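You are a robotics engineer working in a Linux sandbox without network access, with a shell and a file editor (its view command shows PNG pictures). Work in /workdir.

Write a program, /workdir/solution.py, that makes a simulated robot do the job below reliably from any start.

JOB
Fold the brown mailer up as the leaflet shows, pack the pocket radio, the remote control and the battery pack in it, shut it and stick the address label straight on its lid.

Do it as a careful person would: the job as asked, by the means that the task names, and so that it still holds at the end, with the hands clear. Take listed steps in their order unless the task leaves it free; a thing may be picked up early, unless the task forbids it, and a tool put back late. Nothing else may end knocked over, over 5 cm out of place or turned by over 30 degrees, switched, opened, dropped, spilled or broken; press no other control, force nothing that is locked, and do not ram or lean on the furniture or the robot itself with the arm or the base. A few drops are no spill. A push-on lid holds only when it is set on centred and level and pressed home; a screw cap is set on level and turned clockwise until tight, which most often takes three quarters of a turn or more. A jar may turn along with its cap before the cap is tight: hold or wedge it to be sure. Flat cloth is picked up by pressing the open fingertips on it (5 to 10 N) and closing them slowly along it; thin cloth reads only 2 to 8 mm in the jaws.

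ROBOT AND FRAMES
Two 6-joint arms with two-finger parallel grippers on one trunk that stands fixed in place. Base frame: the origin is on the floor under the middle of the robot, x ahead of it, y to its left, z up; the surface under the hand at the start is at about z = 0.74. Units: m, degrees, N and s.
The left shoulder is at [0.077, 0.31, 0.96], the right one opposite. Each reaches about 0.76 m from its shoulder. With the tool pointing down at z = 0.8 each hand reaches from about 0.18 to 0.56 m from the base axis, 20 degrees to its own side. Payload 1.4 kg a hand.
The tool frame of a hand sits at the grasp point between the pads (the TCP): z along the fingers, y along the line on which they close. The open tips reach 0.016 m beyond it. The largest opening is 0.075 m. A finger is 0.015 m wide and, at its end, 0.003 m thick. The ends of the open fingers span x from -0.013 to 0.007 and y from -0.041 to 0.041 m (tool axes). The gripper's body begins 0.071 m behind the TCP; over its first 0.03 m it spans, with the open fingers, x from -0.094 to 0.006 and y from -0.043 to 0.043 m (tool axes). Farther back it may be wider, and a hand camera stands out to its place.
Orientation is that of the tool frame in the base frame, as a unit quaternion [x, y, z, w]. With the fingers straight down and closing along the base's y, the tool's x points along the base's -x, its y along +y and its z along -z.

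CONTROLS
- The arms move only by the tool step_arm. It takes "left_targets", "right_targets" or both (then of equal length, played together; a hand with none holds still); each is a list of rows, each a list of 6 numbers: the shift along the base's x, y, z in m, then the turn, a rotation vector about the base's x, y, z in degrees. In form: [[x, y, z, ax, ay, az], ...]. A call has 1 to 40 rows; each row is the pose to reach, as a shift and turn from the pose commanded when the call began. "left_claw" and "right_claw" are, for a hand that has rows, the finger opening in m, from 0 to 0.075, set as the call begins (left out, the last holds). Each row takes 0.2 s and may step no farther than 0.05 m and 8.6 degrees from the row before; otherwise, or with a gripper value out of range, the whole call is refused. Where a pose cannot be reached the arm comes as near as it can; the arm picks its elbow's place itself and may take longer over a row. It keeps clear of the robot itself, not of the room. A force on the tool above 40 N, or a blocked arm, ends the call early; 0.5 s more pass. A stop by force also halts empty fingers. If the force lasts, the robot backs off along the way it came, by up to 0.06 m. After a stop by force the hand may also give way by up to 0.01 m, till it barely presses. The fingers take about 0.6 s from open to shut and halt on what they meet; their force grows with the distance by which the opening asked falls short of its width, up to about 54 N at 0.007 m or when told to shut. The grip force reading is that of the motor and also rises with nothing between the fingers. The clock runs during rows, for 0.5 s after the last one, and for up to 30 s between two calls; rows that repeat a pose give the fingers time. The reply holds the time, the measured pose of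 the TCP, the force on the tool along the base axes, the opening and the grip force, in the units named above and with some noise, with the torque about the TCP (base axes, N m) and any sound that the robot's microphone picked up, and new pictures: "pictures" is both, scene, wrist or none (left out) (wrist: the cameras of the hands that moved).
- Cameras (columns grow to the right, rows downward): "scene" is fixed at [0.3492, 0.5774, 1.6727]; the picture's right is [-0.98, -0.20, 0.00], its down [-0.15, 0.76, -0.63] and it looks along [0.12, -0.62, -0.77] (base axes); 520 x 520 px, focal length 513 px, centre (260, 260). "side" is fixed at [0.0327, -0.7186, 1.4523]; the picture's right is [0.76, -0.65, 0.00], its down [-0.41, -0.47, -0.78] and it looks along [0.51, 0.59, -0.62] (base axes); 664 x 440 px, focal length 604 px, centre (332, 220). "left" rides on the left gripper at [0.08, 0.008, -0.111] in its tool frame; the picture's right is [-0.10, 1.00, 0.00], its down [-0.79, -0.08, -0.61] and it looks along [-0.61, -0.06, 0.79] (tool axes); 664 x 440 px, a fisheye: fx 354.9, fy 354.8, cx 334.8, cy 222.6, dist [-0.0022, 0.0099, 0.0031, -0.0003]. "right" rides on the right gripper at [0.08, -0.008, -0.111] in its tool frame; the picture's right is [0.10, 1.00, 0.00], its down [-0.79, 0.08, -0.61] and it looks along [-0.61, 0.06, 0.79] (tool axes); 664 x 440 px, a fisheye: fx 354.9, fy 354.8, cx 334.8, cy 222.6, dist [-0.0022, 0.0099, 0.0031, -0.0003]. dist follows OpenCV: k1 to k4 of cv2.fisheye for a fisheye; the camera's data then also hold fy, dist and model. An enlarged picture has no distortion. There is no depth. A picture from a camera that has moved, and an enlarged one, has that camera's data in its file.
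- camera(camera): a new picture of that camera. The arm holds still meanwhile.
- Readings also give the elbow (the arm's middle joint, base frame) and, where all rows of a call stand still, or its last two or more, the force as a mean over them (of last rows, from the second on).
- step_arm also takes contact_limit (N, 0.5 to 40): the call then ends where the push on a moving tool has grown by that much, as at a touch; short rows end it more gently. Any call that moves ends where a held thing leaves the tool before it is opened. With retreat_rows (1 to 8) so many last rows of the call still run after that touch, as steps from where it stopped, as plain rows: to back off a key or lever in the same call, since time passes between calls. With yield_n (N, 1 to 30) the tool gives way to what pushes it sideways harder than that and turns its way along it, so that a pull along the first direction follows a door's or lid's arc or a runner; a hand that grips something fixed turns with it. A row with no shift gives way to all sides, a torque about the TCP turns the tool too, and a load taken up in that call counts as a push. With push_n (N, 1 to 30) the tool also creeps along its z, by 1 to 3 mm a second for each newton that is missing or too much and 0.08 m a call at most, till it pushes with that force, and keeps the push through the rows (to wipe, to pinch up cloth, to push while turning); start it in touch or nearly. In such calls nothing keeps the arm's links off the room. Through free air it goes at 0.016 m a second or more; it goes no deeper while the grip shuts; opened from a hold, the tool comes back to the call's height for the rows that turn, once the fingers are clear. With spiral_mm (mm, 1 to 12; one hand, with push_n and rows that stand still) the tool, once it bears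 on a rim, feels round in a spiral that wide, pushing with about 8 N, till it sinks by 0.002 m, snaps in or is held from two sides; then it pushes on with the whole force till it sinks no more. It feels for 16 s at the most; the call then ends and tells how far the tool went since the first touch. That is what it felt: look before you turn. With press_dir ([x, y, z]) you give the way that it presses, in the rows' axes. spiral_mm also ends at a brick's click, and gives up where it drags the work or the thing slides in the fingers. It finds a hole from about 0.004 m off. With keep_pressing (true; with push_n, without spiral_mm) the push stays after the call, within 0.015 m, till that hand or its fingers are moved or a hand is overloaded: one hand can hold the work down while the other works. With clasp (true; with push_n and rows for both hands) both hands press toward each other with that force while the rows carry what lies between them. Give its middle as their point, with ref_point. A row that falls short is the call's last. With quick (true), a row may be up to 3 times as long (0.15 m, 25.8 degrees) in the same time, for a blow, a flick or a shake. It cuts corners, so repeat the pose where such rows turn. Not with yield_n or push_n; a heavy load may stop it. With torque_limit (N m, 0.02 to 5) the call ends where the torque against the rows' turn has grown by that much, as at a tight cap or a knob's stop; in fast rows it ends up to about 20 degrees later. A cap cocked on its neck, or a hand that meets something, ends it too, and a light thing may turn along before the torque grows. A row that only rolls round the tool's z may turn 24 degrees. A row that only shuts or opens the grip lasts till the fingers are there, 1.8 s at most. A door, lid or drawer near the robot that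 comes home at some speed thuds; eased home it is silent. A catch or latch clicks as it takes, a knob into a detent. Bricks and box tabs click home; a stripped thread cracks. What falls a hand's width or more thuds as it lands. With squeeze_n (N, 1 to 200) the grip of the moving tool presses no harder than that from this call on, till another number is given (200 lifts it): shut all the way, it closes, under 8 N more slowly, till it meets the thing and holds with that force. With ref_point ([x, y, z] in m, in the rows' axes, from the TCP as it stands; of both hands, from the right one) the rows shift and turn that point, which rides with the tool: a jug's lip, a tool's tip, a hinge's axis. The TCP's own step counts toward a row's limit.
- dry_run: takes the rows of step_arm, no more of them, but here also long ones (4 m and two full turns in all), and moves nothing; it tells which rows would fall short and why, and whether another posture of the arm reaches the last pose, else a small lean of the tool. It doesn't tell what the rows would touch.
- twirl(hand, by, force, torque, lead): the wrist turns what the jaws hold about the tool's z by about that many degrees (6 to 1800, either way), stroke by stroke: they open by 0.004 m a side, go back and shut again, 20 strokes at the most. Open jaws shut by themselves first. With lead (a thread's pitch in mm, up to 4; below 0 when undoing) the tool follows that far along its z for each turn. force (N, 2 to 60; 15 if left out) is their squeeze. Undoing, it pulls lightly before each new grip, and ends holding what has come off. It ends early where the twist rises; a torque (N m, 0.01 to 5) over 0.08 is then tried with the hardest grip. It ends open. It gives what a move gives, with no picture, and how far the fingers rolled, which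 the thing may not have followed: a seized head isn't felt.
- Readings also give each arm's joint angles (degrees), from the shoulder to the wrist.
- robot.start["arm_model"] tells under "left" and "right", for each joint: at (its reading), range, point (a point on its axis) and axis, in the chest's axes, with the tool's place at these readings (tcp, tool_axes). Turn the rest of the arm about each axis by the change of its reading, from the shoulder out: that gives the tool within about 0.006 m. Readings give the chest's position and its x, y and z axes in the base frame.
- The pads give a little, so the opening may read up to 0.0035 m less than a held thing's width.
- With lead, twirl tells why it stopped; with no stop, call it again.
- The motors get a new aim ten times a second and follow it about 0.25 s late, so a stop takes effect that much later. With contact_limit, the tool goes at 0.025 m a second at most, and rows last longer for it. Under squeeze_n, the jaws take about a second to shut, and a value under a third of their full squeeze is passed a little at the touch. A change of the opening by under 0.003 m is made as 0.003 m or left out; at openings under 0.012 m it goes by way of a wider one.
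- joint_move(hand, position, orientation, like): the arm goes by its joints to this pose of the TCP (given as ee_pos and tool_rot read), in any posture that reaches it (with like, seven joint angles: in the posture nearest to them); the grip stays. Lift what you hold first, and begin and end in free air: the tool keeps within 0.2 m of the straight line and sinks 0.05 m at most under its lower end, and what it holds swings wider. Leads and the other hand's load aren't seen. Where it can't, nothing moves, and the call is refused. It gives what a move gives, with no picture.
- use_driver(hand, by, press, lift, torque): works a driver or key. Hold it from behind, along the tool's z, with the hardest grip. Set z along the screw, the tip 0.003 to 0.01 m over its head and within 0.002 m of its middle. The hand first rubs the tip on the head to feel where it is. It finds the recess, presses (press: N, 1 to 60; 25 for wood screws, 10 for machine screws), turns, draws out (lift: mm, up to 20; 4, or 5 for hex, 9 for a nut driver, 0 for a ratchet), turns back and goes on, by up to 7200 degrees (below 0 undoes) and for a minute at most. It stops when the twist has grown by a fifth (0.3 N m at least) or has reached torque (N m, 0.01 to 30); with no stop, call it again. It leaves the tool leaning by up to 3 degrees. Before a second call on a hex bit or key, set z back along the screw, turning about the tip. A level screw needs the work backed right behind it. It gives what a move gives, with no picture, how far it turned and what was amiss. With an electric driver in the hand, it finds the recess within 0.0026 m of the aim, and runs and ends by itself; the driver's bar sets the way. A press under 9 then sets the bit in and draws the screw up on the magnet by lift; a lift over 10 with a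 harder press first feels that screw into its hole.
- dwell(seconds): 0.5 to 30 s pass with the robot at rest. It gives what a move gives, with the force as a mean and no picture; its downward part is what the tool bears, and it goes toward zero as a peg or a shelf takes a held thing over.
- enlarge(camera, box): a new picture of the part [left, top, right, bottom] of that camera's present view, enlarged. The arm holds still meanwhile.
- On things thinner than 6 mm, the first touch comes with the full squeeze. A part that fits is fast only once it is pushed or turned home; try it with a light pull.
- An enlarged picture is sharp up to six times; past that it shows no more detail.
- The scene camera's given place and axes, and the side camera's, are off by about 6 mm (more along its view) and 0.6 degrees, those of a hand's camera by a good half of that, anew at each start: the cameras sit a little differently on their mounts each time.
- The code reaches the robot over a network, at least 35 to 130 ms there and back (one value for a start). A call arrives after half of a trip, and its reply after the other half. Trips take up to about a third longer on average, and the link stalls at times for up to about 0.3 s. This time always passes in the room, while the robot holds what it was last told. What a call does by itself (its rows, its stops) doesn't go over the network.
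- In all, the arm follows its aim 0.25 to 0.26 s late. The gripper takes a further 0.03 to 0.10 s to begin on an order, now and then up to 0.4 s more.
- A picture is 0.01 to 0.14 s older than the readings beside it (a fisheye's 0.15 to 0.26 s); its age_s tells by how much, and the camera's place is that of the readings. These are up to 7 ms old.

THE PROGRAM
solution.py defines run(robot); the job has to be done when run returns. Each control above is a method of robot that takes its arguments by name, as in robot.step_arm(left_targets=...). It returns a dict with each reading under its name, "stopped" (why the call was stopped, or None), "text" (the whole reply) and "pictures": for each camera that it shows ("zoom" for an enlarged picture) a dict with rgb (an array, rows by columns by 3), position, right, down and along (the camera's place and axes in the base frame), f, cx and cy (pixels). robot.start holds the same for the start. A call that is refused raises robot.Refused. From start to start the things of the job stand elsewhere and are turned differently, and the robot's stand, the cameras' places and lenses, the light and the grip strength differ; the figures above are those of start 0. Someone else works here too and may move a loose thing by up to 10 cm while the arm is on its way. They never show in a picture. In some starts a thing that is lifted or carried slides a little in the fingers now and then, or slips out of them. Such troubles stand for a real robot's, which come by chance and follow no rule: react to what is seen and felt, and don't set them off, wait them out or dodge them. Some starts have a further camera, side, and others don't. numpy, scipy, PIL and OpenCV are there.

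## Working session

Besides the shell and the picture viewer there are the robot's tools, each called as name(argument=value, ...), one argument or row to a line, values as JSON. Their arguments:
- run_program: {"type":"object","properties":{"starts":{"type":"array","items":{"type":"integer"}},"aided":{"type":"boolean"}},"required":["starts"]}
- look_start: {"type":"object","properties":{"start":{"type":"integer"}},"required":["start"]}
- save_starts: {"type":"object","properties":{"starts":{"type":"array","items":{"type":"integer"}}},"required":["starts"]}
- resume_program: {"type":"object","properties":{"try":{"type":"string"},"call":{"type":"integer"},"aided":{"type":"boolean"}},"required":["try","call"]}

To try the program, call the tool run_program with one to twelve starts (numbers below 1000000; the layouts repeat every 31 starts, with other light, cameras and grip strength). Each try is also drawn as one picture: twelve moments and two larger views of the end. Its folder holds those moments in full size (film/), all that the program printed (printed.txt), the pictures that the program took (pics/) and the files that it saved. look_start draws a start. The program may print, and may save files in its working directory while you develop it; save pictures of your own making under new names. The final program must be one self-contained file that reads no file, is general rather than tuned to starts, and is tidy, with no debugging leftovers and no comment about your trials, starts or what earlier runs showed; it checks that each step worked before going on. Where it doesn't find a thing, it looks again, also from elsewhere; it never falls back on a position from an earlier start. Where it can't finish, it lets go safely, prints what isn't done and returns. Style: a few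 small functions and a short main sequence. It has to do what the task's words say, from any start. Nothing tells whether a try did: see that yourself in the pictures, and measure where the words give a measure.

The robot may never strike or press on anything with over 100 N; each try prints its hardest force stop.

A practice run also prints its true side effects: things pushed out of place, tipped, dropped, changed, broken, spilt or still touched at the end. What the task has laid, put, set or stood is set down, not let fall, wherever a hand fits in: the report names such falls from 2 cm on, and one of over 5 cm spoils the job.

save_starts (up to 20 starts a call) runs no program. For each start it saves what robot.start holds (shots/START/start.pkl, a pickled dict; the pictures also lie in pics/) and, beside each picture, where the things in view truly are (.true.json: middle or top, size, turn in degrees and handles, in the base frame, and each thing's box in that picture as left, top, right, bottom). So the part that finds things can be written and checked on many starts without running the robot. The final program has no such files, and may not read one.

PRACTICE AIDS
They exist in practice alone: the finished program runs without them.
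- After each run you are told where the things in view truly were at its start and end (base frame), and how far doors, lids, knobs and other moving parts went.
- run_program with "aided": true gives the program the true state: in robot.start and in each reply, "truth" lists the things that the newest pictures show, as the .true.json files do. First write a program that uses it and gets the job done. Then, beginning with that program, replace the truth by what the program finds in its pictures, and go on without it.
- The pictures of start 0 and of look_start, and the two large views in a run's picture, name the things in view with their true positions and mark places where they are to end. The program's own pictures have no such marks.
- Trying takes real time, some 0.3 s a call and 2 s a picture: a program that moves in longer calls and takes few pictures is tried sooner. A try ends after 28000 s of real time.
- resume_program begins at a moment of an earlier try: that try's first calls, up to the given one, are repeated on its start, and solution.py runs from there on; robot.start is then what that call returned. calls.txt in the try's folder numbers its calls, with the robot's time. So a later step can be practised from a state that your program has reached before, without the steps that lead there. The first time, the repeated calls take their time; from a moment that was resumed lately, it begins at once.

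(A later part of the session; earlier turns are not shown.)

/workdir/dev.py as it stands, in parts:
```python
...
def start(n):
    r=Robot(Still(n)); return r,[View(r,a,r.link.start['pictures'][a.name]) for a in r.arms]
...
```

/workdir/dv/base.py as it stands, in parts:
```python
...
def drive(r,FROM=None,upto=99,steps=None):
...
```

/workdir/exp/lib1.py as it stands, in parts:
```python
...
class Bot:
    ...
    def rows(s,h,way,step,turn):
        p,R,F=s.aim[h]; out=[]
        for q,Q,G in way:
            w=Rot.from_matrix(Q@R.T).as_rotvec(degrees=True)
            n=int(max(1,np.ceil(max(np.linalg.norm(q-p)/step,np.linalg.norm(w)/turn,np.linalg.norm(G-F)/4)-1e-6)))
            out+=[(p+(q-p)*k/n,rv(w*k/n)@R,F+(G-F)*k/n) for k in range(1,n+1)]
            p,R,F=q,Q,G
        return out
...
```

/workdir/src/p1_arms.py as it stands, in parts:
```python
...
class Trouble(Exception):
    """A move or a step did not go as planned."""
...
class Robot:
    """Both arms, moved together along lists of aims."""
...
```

```bash
cd /workdir && sed -n '/^class View/,$p' src/p2_eyes.py
```

```text
class View:
    """A picture from a hand's camera, and where that camera truly was."""

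    def __init__(self, robot, arm, picture=None):
        self.lens = picture or robot.link.camera(camera=arm.name)["pictures"][arm.name]
        self.arm, self.q = arm, arm.q
        (tip, R), other = arm.read, robot.other(arm)
        self.mount = (R.T @ (np.array(self.lens["position"]) * 1e3 - tip),
                      R.T @ np.array([self.lens[key] for key in ("right", "down", "along")]).T)
        logs = np.log(cv2.GaussianBlur(self.lens["rgb"].astype(np.float32), (0, 0), .9) + 8)
        self.light, self.chroma = logs.mean(-1), logs[..., :2] - logs[..., 1:]
        grey = (abs(self.chroma - (.03, .06)) < (.1, .11)).all(-1) & (self.light > 4.4)
        self.chroma -= np.median(self.chroma[grey], 0) if grey.any() else 0
        self.in_way = (arm, arm.q, arm.opening, 3), (other, other.q, other.opening, None)
        self.locate()
        self.hide_arms()

    def hide_arms(self):
        """Mark the pixels that the robot's own parts may cover."""
        self.clear = np.pad(np.ones_like(self.light)[1:-1, 1:-1], 1)
        for arm, q, opening, count in self.in_way:
            for part in hulls(arm, q, opening)[:count]:
                points = np.linspace(part[:, None], part[None], 7).reshape(-1, 3)
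                points = points[(points - self.position) @ self.axes[:, 2] > 0]
                if len(points):
                    cv2.fillConvexPoly(self.clear, cv2.convexHull(self.project(points).astype(np.int32)), 0)
        self.clear = cv2.erode(self.clear, disc(6))

    def locate(self):
        tip, R = self.arm.pose(self.q)
        self.position = tip + R @ (self.mount[0] + self.arm.mounting[:3])
        self.axes, self.nudge = R @ rot(self.arm.mounting[3:]) @ self.mount[1], np.zeros(6)

    def project(self, points):
        seen = (points - self.position - self.nudge[:3]) @ (self.axes @ rot(self.nudge[3:]))
        radius = np.linalg.norm(seen[..., :2], axis=-1, keepdims=True) + 1e-9
        angle = np.minimum(np.arctan2(radius, seen[..., 2:]), 1.7)
        angle *= np.polyval([*self.lens["dist"][::-1], 1], angle ** 2)
        return seen[..., :2] * angle / radius * (self.lens["f"], self.lens["fy"]) + (self.lens["cx"], self.lens["cy"])

    def tint(self, name):
        """How much each pixel looks like that colour, from 0 to 1."""
        if name == "keys":
            ground = cv2.morphologyEx(self.light, cv2.MORPH_CLOSE, disc(9))
            return np.clip((ground - self.light) / .4 - .1, 0, 1) * (ground > 3.7) * (1 - cv2.dilate(self.tint("red"), disc(3)))
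        if name == "white":
            light = cv2.morphologyEx(self.light, cv2.MORPH_CLOSE, disc(5))
            return np.clip((np.exp(light) - 50) / 130, 0, 1) * (1 - self.tint("brown"))
        a, b = vec(*CHROMA[name]) / np.sum(np.square(CHROMA[name]))
        along, across = self.chroma @ np.float32([a, b]), self.chroma @ np.float32([-b, a])
        return np.clip(np.minimum(along, 3.5 - 1.5 * along) - np.maximum(0, 3 * abs(across) - .75), 0, 1)

    def borders(self, sheet, state):
        """Pixels round a sheet's panels, the directions across their borders, and which ones show."""
        points, R = sheet.posed(state)
        pixels = self.project(points)
        out = (self.project(points + np.einsum("nij,nj->ni", R, sheet.along)) - pixels) @ [[0, 1], [-1, 0]]
        size = np.linalg.norm(out, axis=1)
        return pixels, out / (size[:, None] + 1e-9), (size > .25) & (sample(self.clear, pixels) > .5)

    def contrast(self, sheet, state, name):
        """How clearly the brightness steps along the border of one panel."""
        pixels, out, shown = (part[sheet.owner == list(sheet.panels).index(name)] for part in self.borders(sheet, state))
        profile = sample(self.light, pixels[:, None] + np.arange(-4, 5)[:, None] * out[:, None])
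        return np.where(shown, np.minimum(abs(profile[:, 3:] - profile[:, :-3]).max(1), .3), .1).mean()

    def outline(self, sheet, state):
        """Which of a sheet's points lie on its outline here, on which face, and which way is out."""
        (points, R), (pixels, out, shown) = sheet.posed(state), self.borders(sheet, state)
        mask = sheet.draw(pixels, self.light.shape).astype(np.float32)
        covered = sample(mask, pixels[:, None] + vec(-7, -3, 3, 7)[:, None] * out[:, None]) > .5
        ahead, behind = covered[:, 2:].any(1), covered[:, :2].any(1)
        picks = (ahead != behind) & shown
        out[ahead] *= -1
        face = np.sign(((self.project(points + R[..., 2]) - pixels) * out).sum(1))
        return picks, sheet.points + np.outer(face * sheet.thickness / 2, Z), out

    def edges(self, sheet, state, tint, reach):
        """Look across a sheet's outline for where its tint ends."""
        picks, local, out = self.outline(sheet, state)
        pixels = self.project(sheet.posed(state, local)[0])
        steps = np.arange(-reach - 3, reach + 3.1, .5)
        across = pixels[:, None] + steps[:, None] * out[:, None]
        profile = sample(tint, across)
        drop = (profile[:, :-12] - profile[:, 12:] + profile[:, 4:-8] - profile[:, 8:-4]) / 2
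        drop *= sample(self.clear, across[:, 6:-6])
        best = np.argmax(drop * (1 - .3 * abs(steps[6:-6]) / (reach + 3)), 1)
        found = picks & (drop.max(1) > .25)
        return found, local, out[found], (pixels + steps[6:-6][best, None] * out)[found], picks.sum()


def misfit(view, sheet, state, edges):
    found, local, out, pixels, _ = edges
    return ((view.project(sheet.posed(state, local)[0][found]) - pixels) * out).sum(1)


def solve(residual, values, mean, spread, scale):
    """One round of robust least squares with normal priors; returns the values and their doubt."""
    errors = residual(values)
    slopes = np.array([residual(values + 1e-3 * d) - errors for d in np.diag(spread)]).T * 1e3
    step = np.zeros(len(values))
    for _ in range(5):
        weighted = slopes.T * .25 / (1 + ((errors + slopes @ step) / scale) ** 2)
        covariance = np.linalg.inv(weighted @ slopes + np.eye(len(values)))
        step = covariance @ ((mean - values) / spread - weighted @ errors)
    return values + step * spread, np.sqrt(np.diag(covariance)) * spread


def coverage(sheet, views):
    """A measure of how much of its tint, and how little else, a sheet covers in a given state."""
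    gains = [((view.tint(sheet.tint) - .55) * view.clear)[::2, ::2] for view in views]

    def cover(state):
        points = sheet.posed(state)[0]
        return sum((gain * sheet.draw(view.project(points) / 2, gain.shape)).sum() for view, gain in zip(views, gains))

    return cover


def climb(sheet, cover, spread):
    """Move each uncertain value in turn to where the sheet covers best."""
    state = dict(sheet.state)
    for size, name in product((.5, .5, .25, .25, .12, .12), spread):
        if size * spread[name] > 1:
            trials = [{**state, name: state[name] + k * size * spread[name]} for k in range(-4, 5)]
            state = max(trials, key=lambda s: cover(s) - 12 * ((s[name] - sheet.state[name]) / spread[name]) ** 2)
    return state


def fit(sheet, views, spread, loose=(1.5, .35), reaches=(12, 8, 5, 3)):
    """Set a sheet's state by its outline in the views; returns the share of the outline that fits."""
    tints, n = [view.tint(sheet.tint) for view in views], len(spread)
    sizes = np.r_[list(spread.values()), np.tile(np.repeat(loose, 3), len(views))]
    mean = np.r_[[sheet.state[name] for name in spread], np.zeros(6 * len(views))]
    start = climb(sheet, coverage(sheet, views), spread)
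    values = np.r_[[start[name] for name in spread], mean[n:]]

    def apply(values):
        sheet.state.update(zip(spread, map(float, values)))
        for view, nudge in zip(views, values[n:].reshape(-1, 6)):
            view.nudge = nudge

    def residual(values):
        apply(values)
        return np.concatenate([misfit(view, sheet, sheet.state, view.found) for view in views])

    for reach in reaches:
        apply(values)
        for view, tint in zip(views, tints):
            view.found = view.edges(sheet, sheet.state, tint, reach)
        values, doubts = solve(residual, values, mean, sizes, max(1, reach / 4))
    sheet.doubt.update(zip(spread, doubts))
    return (abs(residual(values)) < 2).sum() / max(20, sum(view.found[-1] for view in views))


def search(sheet, view, low, high, yaws, cell, hidden):
    """Put a flat sheet where it best matches a map of its level; returns the correlation there.

    What the view doesn't show is taken to have the tint `hidden`.
    """
    xs, ys = (np.arange(a, b, cell) for a, b in zip(low, high))
    pixels = view.project(np.stack(np.meshgrid(xs, ys, [TABLE + sheet.height]), -1)[:, :, 0])
    plan = sample(view.clear * (view.tint(sheet.tint) - hidden), pixels)
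    size = np.linalg.norm(sheet.points, axis=1).max()
    rim = max(9, size / 6) / cell
    half = int(size / cell + rim) + 2
    scores = []
    for yaw in yaws:
        pixels = sheet.posed(dict.fromkeys(sheet.state, 0) | {"yaw": yaw})[0][:, :2] / cell + half + .5
        mask = cv2.resize(sheet.draw(3 * pixels, (6 * half + 3,) * 2).astype(np.float32), None, None, 1 / 3, 1 / 3, cv2.INTER_AREA)
        window = cv2.dilate(np.ceil(mask), disc(rim))
        pattern = mask - window * mask.sum() / window.sum()
        match, mean, power = (cv2.filter2D(image, -1, kernel, borderType=cv2.BORDER_CONSTANT) for image, kernel in (
            (plan, pattern / np.sqrt((pattern ** 2).sum() * window.sum())), (plan, window / window.sum()),
            (plan ** 2, window / window.sum())))
        scores.append((*cv2.minMaxLoc(match / np.sqrt(power - mean ** 2 + hidden ** 2))[1::2], yaw))
    score, (i, j), yaw = max(scores)
    sheet.put(xs[i], ys[j], yaw)
    return score
```

```bash
cd /workdir && cat > dv/f.py <<'E'
import random
_dplay=Robot.play; DONE=set(); COUNT={}
def fplay(job,rows,options):
    names={f.name for f in traceback.extract_stack()}
    n=max(map(len,rows.values()))
    for step,(fn,least) in PLAN.items():
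        if step in names and fn in names and step not in DONE and n>=least:
            DONE.add(step); k=max(1,int(n*RNG.uniform(.15,.8)))
            log('INJECT',step,fn,k,'of',n); _dplay(job,{a:p[:k] for a,p in rows.items()},options)
            raise Trouble(f'injected in {fn} at {k} of {n}')
    _dplay(job,rows,options)
Robot.play=fplay
def run(r):
    global RNG,PLAN
    RNG=random.Random(str(r.start['left_ee_pos']))
    PLAN={'fold_left':RNG.choice([('fold_front_ear',12),('fold_back_ear',22),('raise_outer',18)]),'fold_right':RNG.choice([('fold_front_ear',12)]*2+[('fold_back_ear',22)])}
    drive(r,upto=6)
E
./b f; cat s; cat lg
```

```text
2032 solution.py
#!/bin/bash
# ./s RUN : compact summary
./sm $1 | sed -E 's/ [A-Za-z]*=[-0-9]*//g; s/PRINT//; s/marks:.* 10:([0-9]+).*/\1/; s/^#[0-9]+ END \[[^]]*\]/   /' | grep -v "all done" | cut -c1-150
#!/bin/bash
# ./lg RUN_startN [from-call to-call] : overview (STEP/LOOK/PRINT) or the moves between two calls
f=$(ls -d /workdir/runs/$1*|head -1)/log.txt
if [ -z "$2" ]; then grep -v '^  ' $f | sed 's/<drive:[0-9]*//; s/ [0-9.]*s \[/ [/; s/  */ /g; s/\[ /[/g; s/ \]/]/g; s/~[0-9]*//g' | cut -c1-${W:-210}; grep '!!' $f | cut -c1-200
else awk -v a=$2 -v b=$3 '/^  #/{n=substr($1,2)+0} n>=a&&n<=b' $f | sed 's/<[a-z_]*:[0-9]*//g; s/  */ /g; s/\[ /[/g; s/ \]/]/g' | cut -c1-${W:-170}; fi
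```

run_program(
  starts=[1031,1026,1042,1018,1029,1033],
  aided=true,
)

```text
start 1031: the program ran to its end; ended at 515 s after 314 calls; force stops 0; side effects: none; picture: runs/154_start1031/film.png
truly, at the start (base frame, m): brown mailer middle [0.412, 0.006, 0.741], turned -97.0 degrees; pocket radio middle [0.314, 0.32, 0.748], turned -84.0 degrees; brown mailer inside top [0.416, 0.006, 0.743], turned -97.0 degrees; remote control middle [0.417, 0.363, 0.748], turned -92.0 degrees; battery pack middle [0.484, 0.338, 0.748], turned -85.0 degrees; address label middle [0.463, -0.326, 0.815], turned -75.0 degrees; brown mailer left front ear middle [0.341, 0.135, 0.741], turned to -0.0 degrees (shut 90.0, open 0.0); brown mailer left inner wall middle [0.438, 0.211, 0.741], turned to 0.0 degrees (shut 90.0, open 0.0); brown mailer left wall top middle [0.433, 0.175, 0.741], turned to 0.0 degrees (shut 90.0, open 0.0); brown mailer left outer wall middle [0.429, 0.138, 0.741], turned to -0.0 degrees (shut 90.0, open 0.0); label feeder middle [0.499, -0.316, 0.777], turned -75.0 degrees; brown mailer front wall middle [0.325, 0.017, 0.741], turned to 0.0 degrees (shut 90.0, open 0.0); brown mailer right inner wall middle [0.386, -0.199, 0.741], turned to 0.0 degrees (shut 90.0, open 0.0); brown mailer left back ear middle [0.513, 0.113, 0.741], turned to 0.0 degrees (shut 90.0, open 0.0); duster middle [0.495, -0.572, 0.761], its own corners [[0.571, -0.52, 0.741], [0.576, -0.598, 0.741], [0.42, -0.607, 0.741], [0.524, -0.53, 0.768]], 23% lying open; brown mailer right wall top middle [0.391, -0.162, 0.741], turned to 0.0 degrees (shut 90.0, open 0.0)
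truly, at the end (base frame, m): brown mailer middle [0.401, 0.141, 0.741], turned -90.0 degrees; pocket radio middle [0.314, 0.32, 0.748], turned -84.0 degrees; brown mailer inside top [0.405, 0.141, 0.743], turned -90.0 degrees; remote control middle [0.417, 0.363, 0.748], turned -92.0 degrees; battery pack middle [0.484, 0.338, 0.748], turned -85.0 degrees; address label middle [0.463, -0.326, 0.815], turned -75.0 degrees; brown mailer left lid wing middle [0.454, 0.253, 0.862], turned to 0.7 degrees (shut 90.0, open 0.0); brown mailer left wall top middle [0.402, 0.236, 0.81], turned to 83.4 degrees (shut 90.0, open 0.0); brown mailer left front ear middle [0.371, 0.236, 0.775], turned to 89.5 degrees (shut 90.0, open 0.0); brown mailer left inner wall middle [0.402, 0.232, 0.777], turned to 95.9 degrees (shut 90.0, open 0.0); brown mailer left outer wall middle [0.402, 0.24, 0.776], turned to 89.6 degrees (shut 90.0, open 0.0); brown mailer tuck flap middle [0.449, 0.141, 0.944], turned to 0.0 degrees (shut 90.0, open 0.0); brown mailer left back ear middle [0.432, 0.236, 0.774], turned to 89.5 degrees (shut 90.0, open 0.0); brown mailer lid middle [0.454, 0.141, 0.862], turned to 4.0 degrees (shut 90.0, open 0.0); brown mailer front wall middle [0.347, 0.141, 0.775], turned to 88.9 degrees (shut 90.0, open 0.0); brown mailer back wall middle [0.456, 0.141, 0.776], turned to 89.0 degrees (shut 90.0, open 0.0)
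truly, parts that move: brown mailer left front ear turns from 90 (shut) to 0 (open) degrees: -0 at the start, -76.4 to 165.1 on the way, 89.5 at the end; brown mailer left inner wall turns from 90 (shut) to 0 (open) degrees: 0 at the start, -0.1 to 109.2 on the way, 95.9 at the end; brown mailer left wall top turns from 90 (shut) to 0 (open) degrees: 0 at the start, -0.2 to 98.5 on the way, 83.4 at the end; brown mailer left outer wall turns from 90 (shut) to 0 (open) degrees: -0 at the start, -0 to 90.4 on the way, 89.6 at the end; brown mailer front wall turns from 90 (shut) to 0 (open) degrees: 0 at the start, -0.6 to 160.7 on the way, 88.9 at the end; brown mailer right inner wall turns from 90 (shut) to 0 (open) degrees: 0 at the start, -0.4 to 111.4 on the way, 94.1 at the end; brown mailer left back ear turns from 90 (shut) to 0 (open) degrees: 0 at the start, 0 to 145.3 on the way, 89.5 at the end; brown mailer right wall top turns from 90 (shut) to 0 (open) degrees: 0 at the start, -0.5 to 99.5 on the way, 85.3 at the end
fold_left: injected in raise_outer at 15 of 21
fold_right: injected in fold_front_ear at 8 of 14
all done 310 calls

start 1026: the program ran to its end; ended at 584 s after 350 calls; force stops 0; side effects: none; picture: runs/154_start1026/film.png
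truly, at the start (base frame, m): brown mailer middle [0.389, -0.014, 0.741], turned -63.0 degrees; pocket radio middle [0.341, 0.297, 0.748], turned -126.0 degrees; brown mailer inside top [0.392, -0.012, 0.743], turned -63.0 degrees; remote control middle [0.447, 0.323, 0.748], turned -91.0 degrees; battery pack middle [0.548, 0.297, 0.748], turned -84.0 degrees; address label middle [0.487, -0.307, 0.815], turned -94.0 degrees; brown mailer front wall middle [0.311, -0.054, 0.741], turned to 0.0 degrees (shut 90.0, open 0.0); brown mailer right front ear middle [0.366, -0.159, 0.741], turned to -0.0 degrees (shut 90.0, open 0.0); brown mailer right outer wall middle [0.449, -0.132, 0.741], turned to -0.0 degrees (shut 90.0, open 0.0); brown mailer left front ear middle [0.257, 0.052, 0.741], turned to -0.0 degrees (shut 90.0, open 0.0); brown mailer right wall top middle [0.466, -0.165, 0.741], turned to 0.0 degrees (shut 90.0, open 0.0); brown mailer back wall middle [0.467, 0.026, 0.741], turned to -0.0 degrees (shut 90.0, open 0.0); brown mailer right inner wall middle [0.483, -0.198, 0.741], turned to 0.0 degrees (shut 90.0, open 0.0); brown mailer left outer wall middle [0.328, 0.104, 0.741], turned to -0.0 degrees (shut 90.0, open 0.0); brown mailer right back ear middle [0.52, -0.08, 0.741], turned to 0.0 degrees (shut 90.0, open 0.0); brown mailer left wall top middle [0.311, 0.137, 0.741], turned to 0.0 degrees (shut 90.0, open 0.0)
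truly, at the end (base frame, m): brown mailer middle [0.401, 0.068, 0.741], turned -88.0 degrees; pocket radio middle [0.341, 0.297, 0.748], turned -126.0 degrees; brown mailer inside top [0.405, 0.068, 0.743], turned -88.0 degrees; remote control middle [0.447, 0.323, 0.748], turned -91.0 degrees; battery pack middle [0.548, 0.297, 0.748], turned -84.0 degrees; address label middle [0.487, -0.307, 0.815], turned -94.0 degrees; brown mailer left lid wing middle [0.45, 0.182, 0.862], turned to 0.8 degrees (shut 90.0, open 0.0); brown mailer left wall top middle [0.398, 0.164, 0.81], turned to 85.2 degrees (shut 90.0, open 0.0); brown mailer right lid wing middle [0.456, -0.042, 0.862], turned to 0.1 degrees (shut 90.0, open 0.0); brown mailer right wall top middle [0.404, -0.027, 0.81], turned to 84.9 degrees (shut 90.0, open 0.0); brown mailer left outer wall middle [0.398, 0.167, 0.776], turned to 89.6 degrees (shut 90.0, open 0.0); brown mailer left inner wall middle [0.399, 0.16, 0.777], turned to 94.6 degrees (shut 90.0, open 0.0); brown mailer right outer wall middle [0.404, -0.03, 0.776], turned to 89.6 degrees (shut 90.0, open 0.0); brown mailer right inner wall middle [0.403, -0.023, 0.777], turned to 95.2 degrees (shut 90.0, open 0.0); brown mailer right back ear middle [0.434, -0.026, 0.774], turned to 89.5 degrees (shut 90.0, open 0.0); brown mailer tuck flap middle [0.449, 0.07, 0.944], turned to 0.0 degrees (shut 90.0, open 0.0)
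truly, parts that move: brown mailer front wall turns from 90 (shut) to 0 (open) degrees: 0 at the start, -2.8 to 160.6 on the way, 88.1 at the end; brown mailer right front ear turns from 90 (shut) to 0 (open) degrees: -0 at the start, -70.8 to 164.5 on the way, 89.5 at the end; brown mailer right outer wall turns from 90 (shut) to 0 (open) degrees: -0 at the start, -0 to 90.4 on the way, 89.6 at the end; brown mailer left front ear turns from 90 (shut) to 0 (open) degrees: -0 at the start, -76.3 to 165.3 on the way, 89.5 at the end; brown mailer right wall top turns from 90 (shut) to 0 (open) degrees: 0 at the start, -0.3 to 99.4 on the way, 84.9 at the end; brown mailer back wall turns from 90 (shut) to 0 (open) degrees: -0 at the start, -0.2 to 110.4 on the way, 87.5 at the end; brown mailer right inner wall turns from 90 (shut) to 0 (open) degrees: 0 at the start, -0.2 to 109.5 on the way, 95.2 at the end; brown mailer left outer wall turns from 90 (shut) to 0 (open) degrees: -0 at the start, -0 to 90.4 on the way, 89.6 at the end
fold_left: injected in fold_back_ear at 18 of 29
fold_right: injected in fold_back_ear at 20 of 29
all done 346 calls

start 1042: the program ran to its end; ended at 541 s after 324 calls; force stops 0; side effects: none; picture: runs/154_start1042/film.png
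truly, at the start (base frame, m): brown mailer middle [0.333, 0.057, 0.741], turned -61.0 degrees; pocket radio middle [0.277, 0.386, 0.748], turned -74.0 degrees; brown mailer inside top [0.337, 0.059, 0.743], turned -61.0 degrees; remote control middle [0.372, 0.427, 0.748], turned -88.0 degrees; battery pack middle [0.49, 0.335, 0.748], turned -67.0 degrees; address label middle [0.385, -0.314, 0.815], turned -82.0 degrees; brown mailer front wall middle [0.257, 0.014, 0.741], turned to 0.0 degrees (shut 90.0, open 0.0); brown mailer right front ear middle [0.316, -0.089, 0.741], turned to -0.0 degrees (shut 90.0, open 0.0); brown mailer left inner wall middle [0.232, 0.238, 0.741], turned to 0.0 degrees (shut 90.0, open 0.0); brown mailer left wall top middle [0.25, 0.205, 0.741], turned to 0.0 degrees (shut 90.0, open 0.0); brown mailer right outer wall middle [0.398, -0.058, 0.741], turned to -0.0 degrees (shut 90.0, open 0.0); brown mailer left front ear middle [0.2, 0.119, 0.741], turned to -0.0 degrees (shut 90.0, open 0.0); brown mailer left back ear middle [0.351, 0.203, 0.741], turned to 0.0 degrees (shut 90.0, open 0.0); brown mailer left outer wall middle [0.269, 0.173, 0.741], turned to -0.0 degrees (shut 90.0, open 0.0); brown mailer back wall middle [0.41, 0.1, 0.741], turned to -0.0 degrees (shut 90.0, open 0.0); brown mailer right wall top middle [0.417, -0.091, 0.741], turned to 0.0 degrees (shut 90.0, open 0.0)
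truly, at the end (base frame, m): brown mailer middle [0.421, 0.145, 0.741], turned -98.0 degrees; pocket radio middle [0.277, 0.386, 0.748], turned -74.0 degrees; brown mailer inside top [0.425, 0.144, 0.743], turned -98.0 degrees; remote control middle [0.372, 0.427, 0.748], turned -88.0 degrees; battery pack middle [0.49, 0.335, 0.748], turned -67.0 degrees; address label middle [0.385, -0.314, 0.815], turned -82.0 degrees; brown mailer left lid wing middle [0.489, 0.248, 0.862], turned to 0.9 degrees (shut 90.0, open 0.0); brown mailer left wall top middle [0.434, 0.239, 0.81], turned to 84.9 degrees (shut 90.0, open 0.0); brown mailer left front ear middle [0.404, 0.243, 0.774], turned to 89.5 degrees (shut 90.0, open 0.0); brown mailer left inner wall middle [0.434, 0.235, 0.777], turned to 94.7 degrees (shut 90.0, open 0.0); brown mailer left outer wall middle [0.435, 0.242, 0.776], turned to 89.6 degrees (shut 90.0, open 0.0); brown mailer tuck flap middle [0.47, 0.138, 0.945], turned to 0.0 degrees (shut 90.0, open 0.0); brown mailer left back ear middle [0.465, 0.234, 0.774], turned to 89.5 degrees (shut 90.0, open 0.0); brown mailer lid middle [0.473, 0.137, 0.862], turned to 3.1 degrees (shut 90.0, open 0.0); brown mailer front wall middle [0.367, 0.153, 0.775], turned to 89.1 degrees (shut 90.0, open 0.0); brown mailer right lid wing middle [0.457, 0.026, 0.862], turned to 0.1 degrees (shut 90.0, open 0.0)
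truly, parts that move: brown mailer front wall turns from 90 (shut) to 0 (open) degrees: 0 at the start, -1.6 to 161 on the way, 89.1 at the end; brown mailer right front ear turns from 90 (shut) to 0 (open) degrees: -0 at the start, -73.3 to 164.8 on the way, 89.5 at the end; brown mailer left inner wall turns from 90 (shut) to 0 (open) degrees: 0 at the start, -0.1 to 109.7 on the way, 94.7 at the end; brown mailer left wall top turns from 90 (shut) to 0 (open) degrees: 0 at the start, -0.2 to 98.5 on the way, 84.9 at the end; brown mailer right outer wall turns from 90 (shut) to 0 (open) degrees: -0 at the start, -0 to 90.4 on the way, 89.6 at the end; brown mailer left front ear turns from 90 (shut) to 0 (open) degrees: -0 at the start, -77.4 to 166 on the way, 89.5 at the end; brown mailer left back ear turns from 90 (shut) to 0 (open) degrees: 0 at the start, 0 to 143.6 on the way, 89.5 at the end; brown mailer left outer wall turns from 90 (shut) to 0 (open) degrees: -0 at the start, -0 to 90.4 on the way, 89.6 at the end
fold_left: injected in fold_front_ear at 9 of 14
fold_right: injected in fold_front_ear at 7 of 13
all done 320 calls

start 1018: the program ran to its end; ended at 581 s after 337 calls; force stops 0; side effects: none; picture: runs/154_start1018/film.png
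truly, at the start (base frame, m): brown mailer middle [0.391, 0.007, 0.741], turned -97.0 degrees; pocket radio middle [0.257, 0.347, 0.748], turned -107.0 degrees; brown mailer inside top [0.395, 0.006, 0.743], turned -97.0 degrees; remote control middle [0.348, 0.388, 0.748], turned -81.0 degrees; battery pack middle [0.497, 0.361, 0.748], turned -68.0 degrees; address label middle [0.422, -0.282, 0.815], turned -114.0 degrees; label feeder middle [0.457, -0.297, 0.777], turned -114.0 degrees; brown mailer left front ear middle [0.32, 0.136, 0.741], turned to -0.0 degrees (shut 90.0, open 0.0); brown mailer left inner wall middle [0.417, 0.212, 0.741], turned to 0.0 degrees (shut 90.0, open 0.0); duster middle [0.445, -0.522, 0.761], its own corners [[0.521, -0.47, 0.741], [0.525, -0.548, 0.741], [0.369, -0.557, 0.741], [0.474, -0.48, 0.768]], 23% lying open; brown mailer left wall top middle [0.413, 0.176, 0.741], turned to 0.0 degrees (shut 90.0, open 0.0); brown mailer left outer wall middle [0.408, 0.138, 0.741], turned to -0.0 degrees (shut 90.0, open 0.0); brown mailer right inner wall middle [0.365, -0.198, 0.741], turned to 0.0 degrees (shut 90.0, open 0.0); brown mailer right wall top middle [0.37, -0.162, 0.741], turned to 0.0 degrees (shut 90.0, open 0.0); brown mailer front wall middle [0.304, 0.018, 0.741], turned to 0.0 degrees (shut 90.0, open 0.0); brown mailer left back ear middle [0.492, 0.114, 0.741], turned to 0.0 degrees (shut 90.0, open 0.0)
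truly, at the end (base frame, m): brown mailer middle [0.414, 0.144, 0.741], turned -98.0 degrees; pocket radio middle [0.257, 0.347, 0.748], turned -107.0 degrees; brown mailer inside top [0.418, 0.144, 0.743], turned -98.0 degrees; remote control middle [0.348, 0.388, 0.748], turned -81.0 degrees; battery pack middle [0.497, 0.361, 0.748], turned -68.0 degrees; address label middle [0.422, -0.282, 0.815], turned -114.0 degrees; brown mailer left lid wing middle [0.481, 0.248, 0.862], turned to 0.8 degrees (shut 90.0, open 0.0); brown mailer left wall top middle [0.427, 0.239, 0.81], turned to 84.8 degrees (shut 90.0, open 0.0); brown mailer left front ear middle [0.396, 0.243, 0.774], turned to 89.5 degrees (shut 90.0, open 0.0); brown mailer left outer wall middle [0.427, 0.242, 0.776], turned to 89.6 degrees (shut 90.0, open 0.0); brown mailer left inner wall middle [0.426, 0.235, 0.777], turned to 95.0 degrees (shut 90.0, open 0.0); brown mailer left back ear middle [0.457, 0.234, 0.774], turned to 89.5 degrees (shut 90.0, open 0.0); brown mailer tuck flap middle [0.463, 0.137, 0.945], turned to -0.0 degrees (shut 90.0, open 0.0); brown mailer lid middle [0.466, 0.137, 0.862], turned to 3.2 degrees (shut 90.0, open 0.0); brown mailer front wall middle [0.36, 0.152, 0.775], turned to 89.1 degrees (shut 90.0, open 0.0); brown mailer right lid wing middle [0.451, 0.026, 0.862], turned to 0.1 degrees (shut 90.0, open 0.0)
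truly, parts that move: brown mailer left front ear turns from 90 (shut) to 0 (open) degrees: -0 at the start, -76.1 to 164.8 on the way, 89.5 at the end; brown mailer left inner wall turns from 90 (shut) to 0 (open) degrees: 0 at the start, 0 to 110.3 on the way, 95 at the end; brown mailer left wall top turns from 90 (shut) to 0 (open) degrees: 0 at the start, 0 to 98.9 on the way, 84.8 at the end; brown mailer left outer wall turns from 90 (shut) to 0 (open) degrees: -0 at the start, -0.3 to 90.4 on the way, 89.6 at the end; brown mailer right inner wall turns from 90 (shut) to 0 (open) degrees: 0 at the start, -1.4 to 111.7 on the way, 94.3 at the end; brown mailer right wall top turns from 90 (shut) to 0 (open) degrees: 0 at the start, -1.9 to 99.2 on the way, 85 at the end; brown mailer front wall turns from 90 (shut) to 0 (open) degrees: 0 at the start, -3 to 160.6 on the way, 89.1 at the end; brown mailer left back ear turns from 90 (shut) to 0 (open) degrees: 0 at the start, 0 to 146.4 on the way, 89.5 at the end
fold_left: injected in raise_outer at 7 of 21
fold_right: injected in fold_back_ear at 22 of 29
all done 333 calls

start 1029: the program ran to its end; ended at 579 s after 336 calls; force stops 0; side effects: none; picture: runs/154_start1029/film.png
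truly, at the start (base frame, m): brown mailer middle [0.429, -0.142, 0.741], turned -69.0 degrees; pocket radio middle [0.387, 0.153, 0.748], turned -112.0 degrees; brown mailer inside top [0.432, -0.141, 0.743], turned -69.0 degrees; remote control middle [0.477, 0.2, 0.748], turned -95.0 degrees; battery pack middle [0.549, 0.162, 0.748], turned -62.0 degrees; address label middle [0.479, -0.516, 0.815], turned -94.0 degrees; brown mailer front wall middle [0.347, -0.174, 0.741], turned to 0.0 degrees (shut 90.0, open 0.0); brown mailer left front ear middle [0.305, -0.062, 0.741], turned to -0.0 degrees (shut 90.0, open 0.0); brown mailer right front ear middle [0.391, -0.284, 0.741], turned to -0.0 degrees (shut 90.0, open 0.0); brown mailer left outer wall middle [0.381, -0.018, 0.741], turned to -0.0 degrees (shut 90.0, open 0.0); brown mailer left wall top middle [0.368, 0.016, 0.741], turned to 0.0 degrees (shut 90.0, open 0.0); brown mailer right outer wall middle [0.476, -0.266, 0.741], turned to -0.0 degrees (shut 90.0, open 0.0); brown mailer left inner wall middle [0.354, 0.051, 0.741], turned to 0.0 degrees (shut 90.0, open 0.0); brown mailer back wall middle [0.511, -0.11, 0.741], turned to -0.0 degrees (shut 90.0, open 0.0); brown mailer right wall top middle [0.49, -0.301, 0.741], turned to 0.0 degrees (shut 90.0, open 0.0); brown mailer left back ear middle [0.467, 0.0, 0.741], turned to 0.0 degrees (shut 90.0, open 0.0)
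truly, at the end (base frame, m): brown mailer middle [0.396, -0.021, 0.741], turned -89.0 degrees; pocket radio middle [0.353, 0.206, 0.748], turned -114.0 degrees; brown mailer inside top [0.4, -0.021, 0.743], turned -89.0 degrees; remote control middle [0.477, 0.2, 0.748], turned -95.0 degrees; battery pack middle [0.549, 0.162, 0.748], turned -62.0 degrees; address label middle [0.479, -0.516, 0.815], turned -94.0 degrees; brown mailer left lid wing middle [0.445, 0.091, 0.861], turned to 0.6 degrees (shut 90.0, open 0.0); brown mailer right lid wing middle [0.447, -0.133, 0.861], turned to 0.1 degrees (shut 90.0, open 0.0); brown mailer left wall top middle [0.395, 0.074, 0.81], turned to 84.0 degrees (shut 90.0, open 0.0); brown mailer right wall top middle [0.397, -0.116, 0.81], turned to 83.7 degrees (shut 90.0, open 0.0); brown mailer left outer wall middle [0.395, 0.077, 0.776], turned to 89.6 degrees (shut 90.0, open 0.0); brown mailer left inner wall middle [0.395, 0.07, 0.777], turned to 95.4 degrees (shut 90.0, open 0.0); brown mailer right outer wall middle [0.397, -0.12, 0.776], turned to 89.6 degrees (shut 90.0, open 0.0); brown mailer right inner wall middle [0.397, -0.113, 0.777], turned to 95.7 degrees (shut 90.0, open 0.0); brown mailer right back ear middle [0.427, -0.116, 0.774], turned to 89.5 degrees (shut 90.0, open 0.0); brown mailer tuck flap middle [0.438, -0.021, 0.944], turned to 0.0 degrees (shut 90.0, open 0.0)
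truly, parts that move: brown mailer front wall turns from 90 (shut) to 0 (open) degrees: 0 at the start, -1.8 to 161.7 on the way, 88.2 at the end; brown mailer left front ear turns from 90 (shut) to 0 (open) degrees: -0 at the start, -78.8 to 162.6 on the way, 89.5 at the end; brown mailer right front ear turns from 90 (shut) to 0 (open) degrees: -0 at the start, -78.8 to 164.7 on the way, 89.5 at the end; brown mailer left outer wall turns from 90 (shut) to 0 (open) degrees: -0 at the start, -0 to 90.4 on the way, 89.6 at the end; brown mailer left wall top turns from 90 (shut) to 0 (open) degrees: 0 at the start, -0.9 to 98.8 on the way, 84 at the end; brown mailer right outer wall turns from 90 (shut) to 0 (open) degrees: -0 at the start, -0 to 90.4 on the way, 89.6 at the end; brown mailer left inner wall turns from 90 (shut) to 0 (open) degrees: 0 at the start, -0.9 to 111.2 on the way, 95.4 at the end; brown mailer back wall turns from 90 (shut) to 0 (open) degrees: -0 at the start, -0.1 to 110.5 on the way, 86.9 at the end
fold_left: injected in fold_front_ear at 4 of 14
fold_right: injected in fold_front_ear at 2 of 14
all done 332 calls

start 1033: the program ran to its end; ended at 573 s after 337 calls; force stops 0; side effects: none; picture: runs/154_start1033/film.png
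truly, at the start (base frame, m): brown mailer middle [0.421, -0.069, 0.741], turned -112.0 degrees; pocket radio middle [0.367, 0.249, 0.748], turned -88.0 degrees; brown mailer inside top [0.424, -0.071, 0.743], turned -112.0 degrees; remote control middle [0.514, 0.334, 0.748], turned -117.0 degrees; battery pack middle [0.559, 0.215, 0.748], turned -98.0 degrees; address label middle [0.522, -0.373, 0.815], turned -107.0 degrees; brown mailer right inner wall middle [0.344, -0.261, 0.741], turned to 0.0 degrees (shut 90.0, open 0.0); brown mailer right wall top middle [0.358, -0.227, 0.741], turned to 0.0 degrees (shut 90.0, open 0.0); label feeder middle [0.558, -0.384, 0.777], turned -107.0 degrees; brown mailer right outer wall middle [0.372, -0.192, 0.741], turned to -0.0 degrees (shut 90.0, open 0.0); brown mailer right back ear middle [0.457, -0.212, 0.741], turned to 0.0 degrees (shut 90.0, open 0.0); brown mailer right front ear middle [0.296, -0.148, 0.741], turned to -0.0 degrees (shut 90.0, open 0.0); duster middle [0.545, -0.622, 0.761], its own corners [[0.621, -0.57, 0.741], [0.626, -0.648, 0.741], [0.47, -0.657, 0.741], [0.574, -0.58, 0.768]], 23% lying open; brown mailer right lid wing middle [0.541, -0.238, 0.741], turned to 0.0 degrees (shut 90.0, open 0.0); teal shorts middle [0.639, 0.559, 0.776], its own corners (two of the hem, then the upper outer ends) [[0.589, 0.572, 0.741], [0.594, 0.454, 0.741], [0.705, 0.441, 0.744], [0.727, 0.59, 0.742]], the middle of its top edge [0.659, 0.484, 0.741], 18% lying open
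truly, at the end (base frame, m): brown mailer middle [0.405, -0.002, 0.741], turned -89.0 degrees; pocket radio middle [0.367, 0.249, 0.748], turned -88.0 degrees; brown mailer inside top [0.409, -0.002, 0.743], turned -89.0 degrees; remote control middle [0.514, 0.334, 0.748], turned -117.0 degrees; battery pack middle [0.559, 0.215, 0.748], turned -98.0 degrees; address label middle [0.522, -0.373, 0.815], turned -107.0 degrees; brown mailer left lid wing middle [0.454, 0.112, 0.862], turned to 0.6 degrees (shut 90.0, open 0.0); brown mailer right lid wing middle [0.46, -0.113, 0.862], turned to 0.1 degrees (shut 90.0, open 0.0); brown mailer right wall top middle [0.407, -0.097, 0.81], turned to 84.5 degrees (shut 90.0, open 0.0); brown mailer left wall top middle [0.402, 0.093, 0.81], turned to 85.2 degrees (shut 90.0, open 0.0); brown mailer right outer wall middle [0.407, -0.1, 0.776], turned to 89.6 degrees (shut 90.0, open 0.0); brown mailer left outer wall middle [0.402, 0.097, 0.776], turned to 89.6 degrees (shut 90.0, open 0.0); brown mailer right inner wall middle [0.407, -0.093, 0.777], turned to 94.9 degrees (shut 90.0, open 0.0); brown mailer left inner wall middle [0.403, 0.09, 0.777], turned to 95.1 degrees (shut 90.0, open 0.0); brown mailer left back ear middle [0.433, 0.094, 0.774], turned to 89.5 degrees (shut 90.0, open 0.0); brown mailer tuck flap middle [0.452, -0.001, 0.944], turned to 0.0 degrees (shut 90.0, open 0.0)
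truly, parts that move: brown mailer right inner wall turns from 90 (shut) to 0 (open) degrees: 0 at the start, -0.1 to 110.6 on the way, 94.9 at the end; brown mailer right wall top turns from 90 (shut) to 0 (open) degrees: 0 at the start, -0.2 to 99.4 on the way, 84.5 at the end; brown mailer right outer wall turns from 90 (shut) to 0 (open) degrees: -0 at the start, -0 to 90.4 on the way, 89.6 at the end; brown mailer right back ear turns from 90 (shut) to 0 (open) degrees: 0 at the start, 0 to 148.3 on the way, 89.5 at the end; brown mailer right front ear turns from 90 (shut) to 0 (open) degrees: -0 at the start, -71.4 to 164.4 on the way, 89.5 at the end; brown mailer right lid wing turns from 90 (shut) to 0 (open) degrees: 0 at the start, 0 to 0.1 on the way, 0.1 at the end; brown mailer left front ear turns from 90 (shut) to 0 (open) degrees: -0 at the start, -76.6 to 165.3 on the way, 89.5 at the end; brown mailer front wall turns from 90 (shut) to 0 (open) degrees: 0 at the start, -1.6 to 160.7 on the way, 88.1 at the end
fold_left: injected in raise_outer at 10 of 21
fold_right: injected in fold_front_ear at 5 of 14
all done 333 calls
```

```bash
cd /workdir && for s in 1031 1042 1029 1033 1026 1018; do echo == $s; grep -v '^  ' runs/154_start$s/log.txt | grep -A3 INJECT | grep -v "^PRINT\|^--" | sed 's/<drive:[0-9]*//; s/<[a-z_]*:[0-9]*//g; s/ [0-9.]*s \[/ [/; s/  */ /g; s/\[ /[/g; s/ \]/]/g; s/~[0-9]*//g' | awk '/INJECT/{print;n=0;next} n++<1' | cut -c1-250; done
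```

```text
== 1031
INJECT fold_left raise_outer 15 of 21
LOOK 11 #146 m0.91 [395.6 0.1 -91.1] > [397.4 -12.3 -93.2] err [-5.6 5.7 0.8] fr=80>82(?) ba=47>49(?) Lfrea=84>84(88) Rfrea=-37>-37(-40) Lbaea=81>81(?) Lou=0>44(42)
INJECT fold_right fold_front_ear 8 of 14
LOOK 15 #180 m0.91 [391.1 136.5 -90.3] > [390. 138.2 -90.3] err [-7. 4.2 0.7] fr=82>81(83) ba=50>50(?) Lfrea=84>84(88) Rfrea=-37>-37(-40) Lbaea=81>81(80) Lou=44>44(42)
== 1042
INJECT fold_left fold_front_ear 9 of 14
LOOK 10 #139 m0.94 [394.5 23.3 -90.1] > [395.9 23.3 -89.9] err [-5.1 1.3 0.1] fr=82>81(?) ba=49>50(?) Lfrea=-40>-40(-43) Rfrea=-39>-39(-41)
INJECT fold_right fold_front_ear 7 of 13
LOOK 16 #192 m0.96 [415. 137.6 -97.8] > [415.2 137.9 -97.9] err [-4.8 0.9 0.1] fr=83>82(83) ba=48>48(47) Lfrea=87>87(88) Rfrea=-39>-39(?) Lbaea=81>81(79) Lou=40>39(41) Lto=4>6(1)
== 1029
INJECT fold_left fold_front_ear 4 of 14
LOOK 11 #151 m0.93 [394.9 -168.1 -90.1] > [393.9 -168.8 -90.2] err [6.9 2.2 -0.2] fr=85>85(84) ba=55>55(?) Lfrea=-45>-45(-44) Rfrea=-45>-45(-44)
INJECT fold_right fold_front_ear 2 of 14
LOOK 17 #204 m0.94 [396.9 -21.5 -90.8] > [397.2 -21.8 -90.7] err [5.2 4.2 0.3] fr=83>83(?) ba=51>50(?) Lfrea=90>90(86) Rfrea=-45>-45(-44) Lbaea=81>81(79) Lou=40>41(42) Lto=4>4(1)
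== 1033
INJECT fold_left raise_outer 10 of 21
LOOK 13 #170 m0.93 [399.6 -77.2 -91.3] > [400.6 -90.5 -93.4] err [-3.4 0.5 -0.4] fr=82>83(?) ba=49>49(?) Lfrea=87>87(88) Rfrea=-38>-38(-40) Lbaea=84>84(?) Lou=0>42(40)
INJECT fold_right fold_front_ear 5 of 14
LOOK 17 #203 m0.93 [394.2 9.2 -90.] > [393.8 11.3 -90.1] err [-3.2 0.3 -0.1] fr=83>82(?) ba=49>50(?) Lfrea=87>87(88) Rfrea=-38>-38(-40) Lbaea=84>84(80) Lou=42>42(40)
== 1026
INJECT fold_left fold_back_ear 18 of 29
LOOK 13 #165 m0.89 [399.9 -0.8 -92.1] > [400.8 -1.8 -91.9] err [0.8 -1.8 0.1] fr=81>82(?) ba=51>48(?) Lfrea=87>87(88) Rfrea=-38>-38(-40) Lbaea=0>0(73)
INJECT fold_right fold_back_ear 20 of 29
LOOK 19 #223 m0.88 [401.9 61.1 -88.9] > [405.9 97.2 -88.1] err [0.9 -2.8 -0.1] fr=81>81(?) ba=49>49(?) Lfrea=87>87(88) Rfrea=84>84(88) Lbaea=84>84(83) Lou=40>39(40) Lto=4>4(1)
== 1018
INJECT fold_left raise_outer 7 of 21
LOOK 12 #165 m0.92 [398.1 54.8 -91.4] > [401.3 41.5 -92.9] err [-1.7 -1.5 0.1] fr=80>81(?) ba=46>48(?) Lfrea=84>84(88) Rfrea=-37>-37(-40) Lbaea=81>81(81) Lou=0>33(32)
INJECT fold_right fold_back_ear 22 of 29
LOOK 17 #210 m0.85 [416.8 137.3 -97.] > [422.3 177.1 -93.8] err [-1.7 -5.9 -0.8] fr=76>78(83) ba=49>47(45) Lfrea=84>84(88) Rfrea=84>84(?) Lbaea=81>81(81) Lou=33>33(30)
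```

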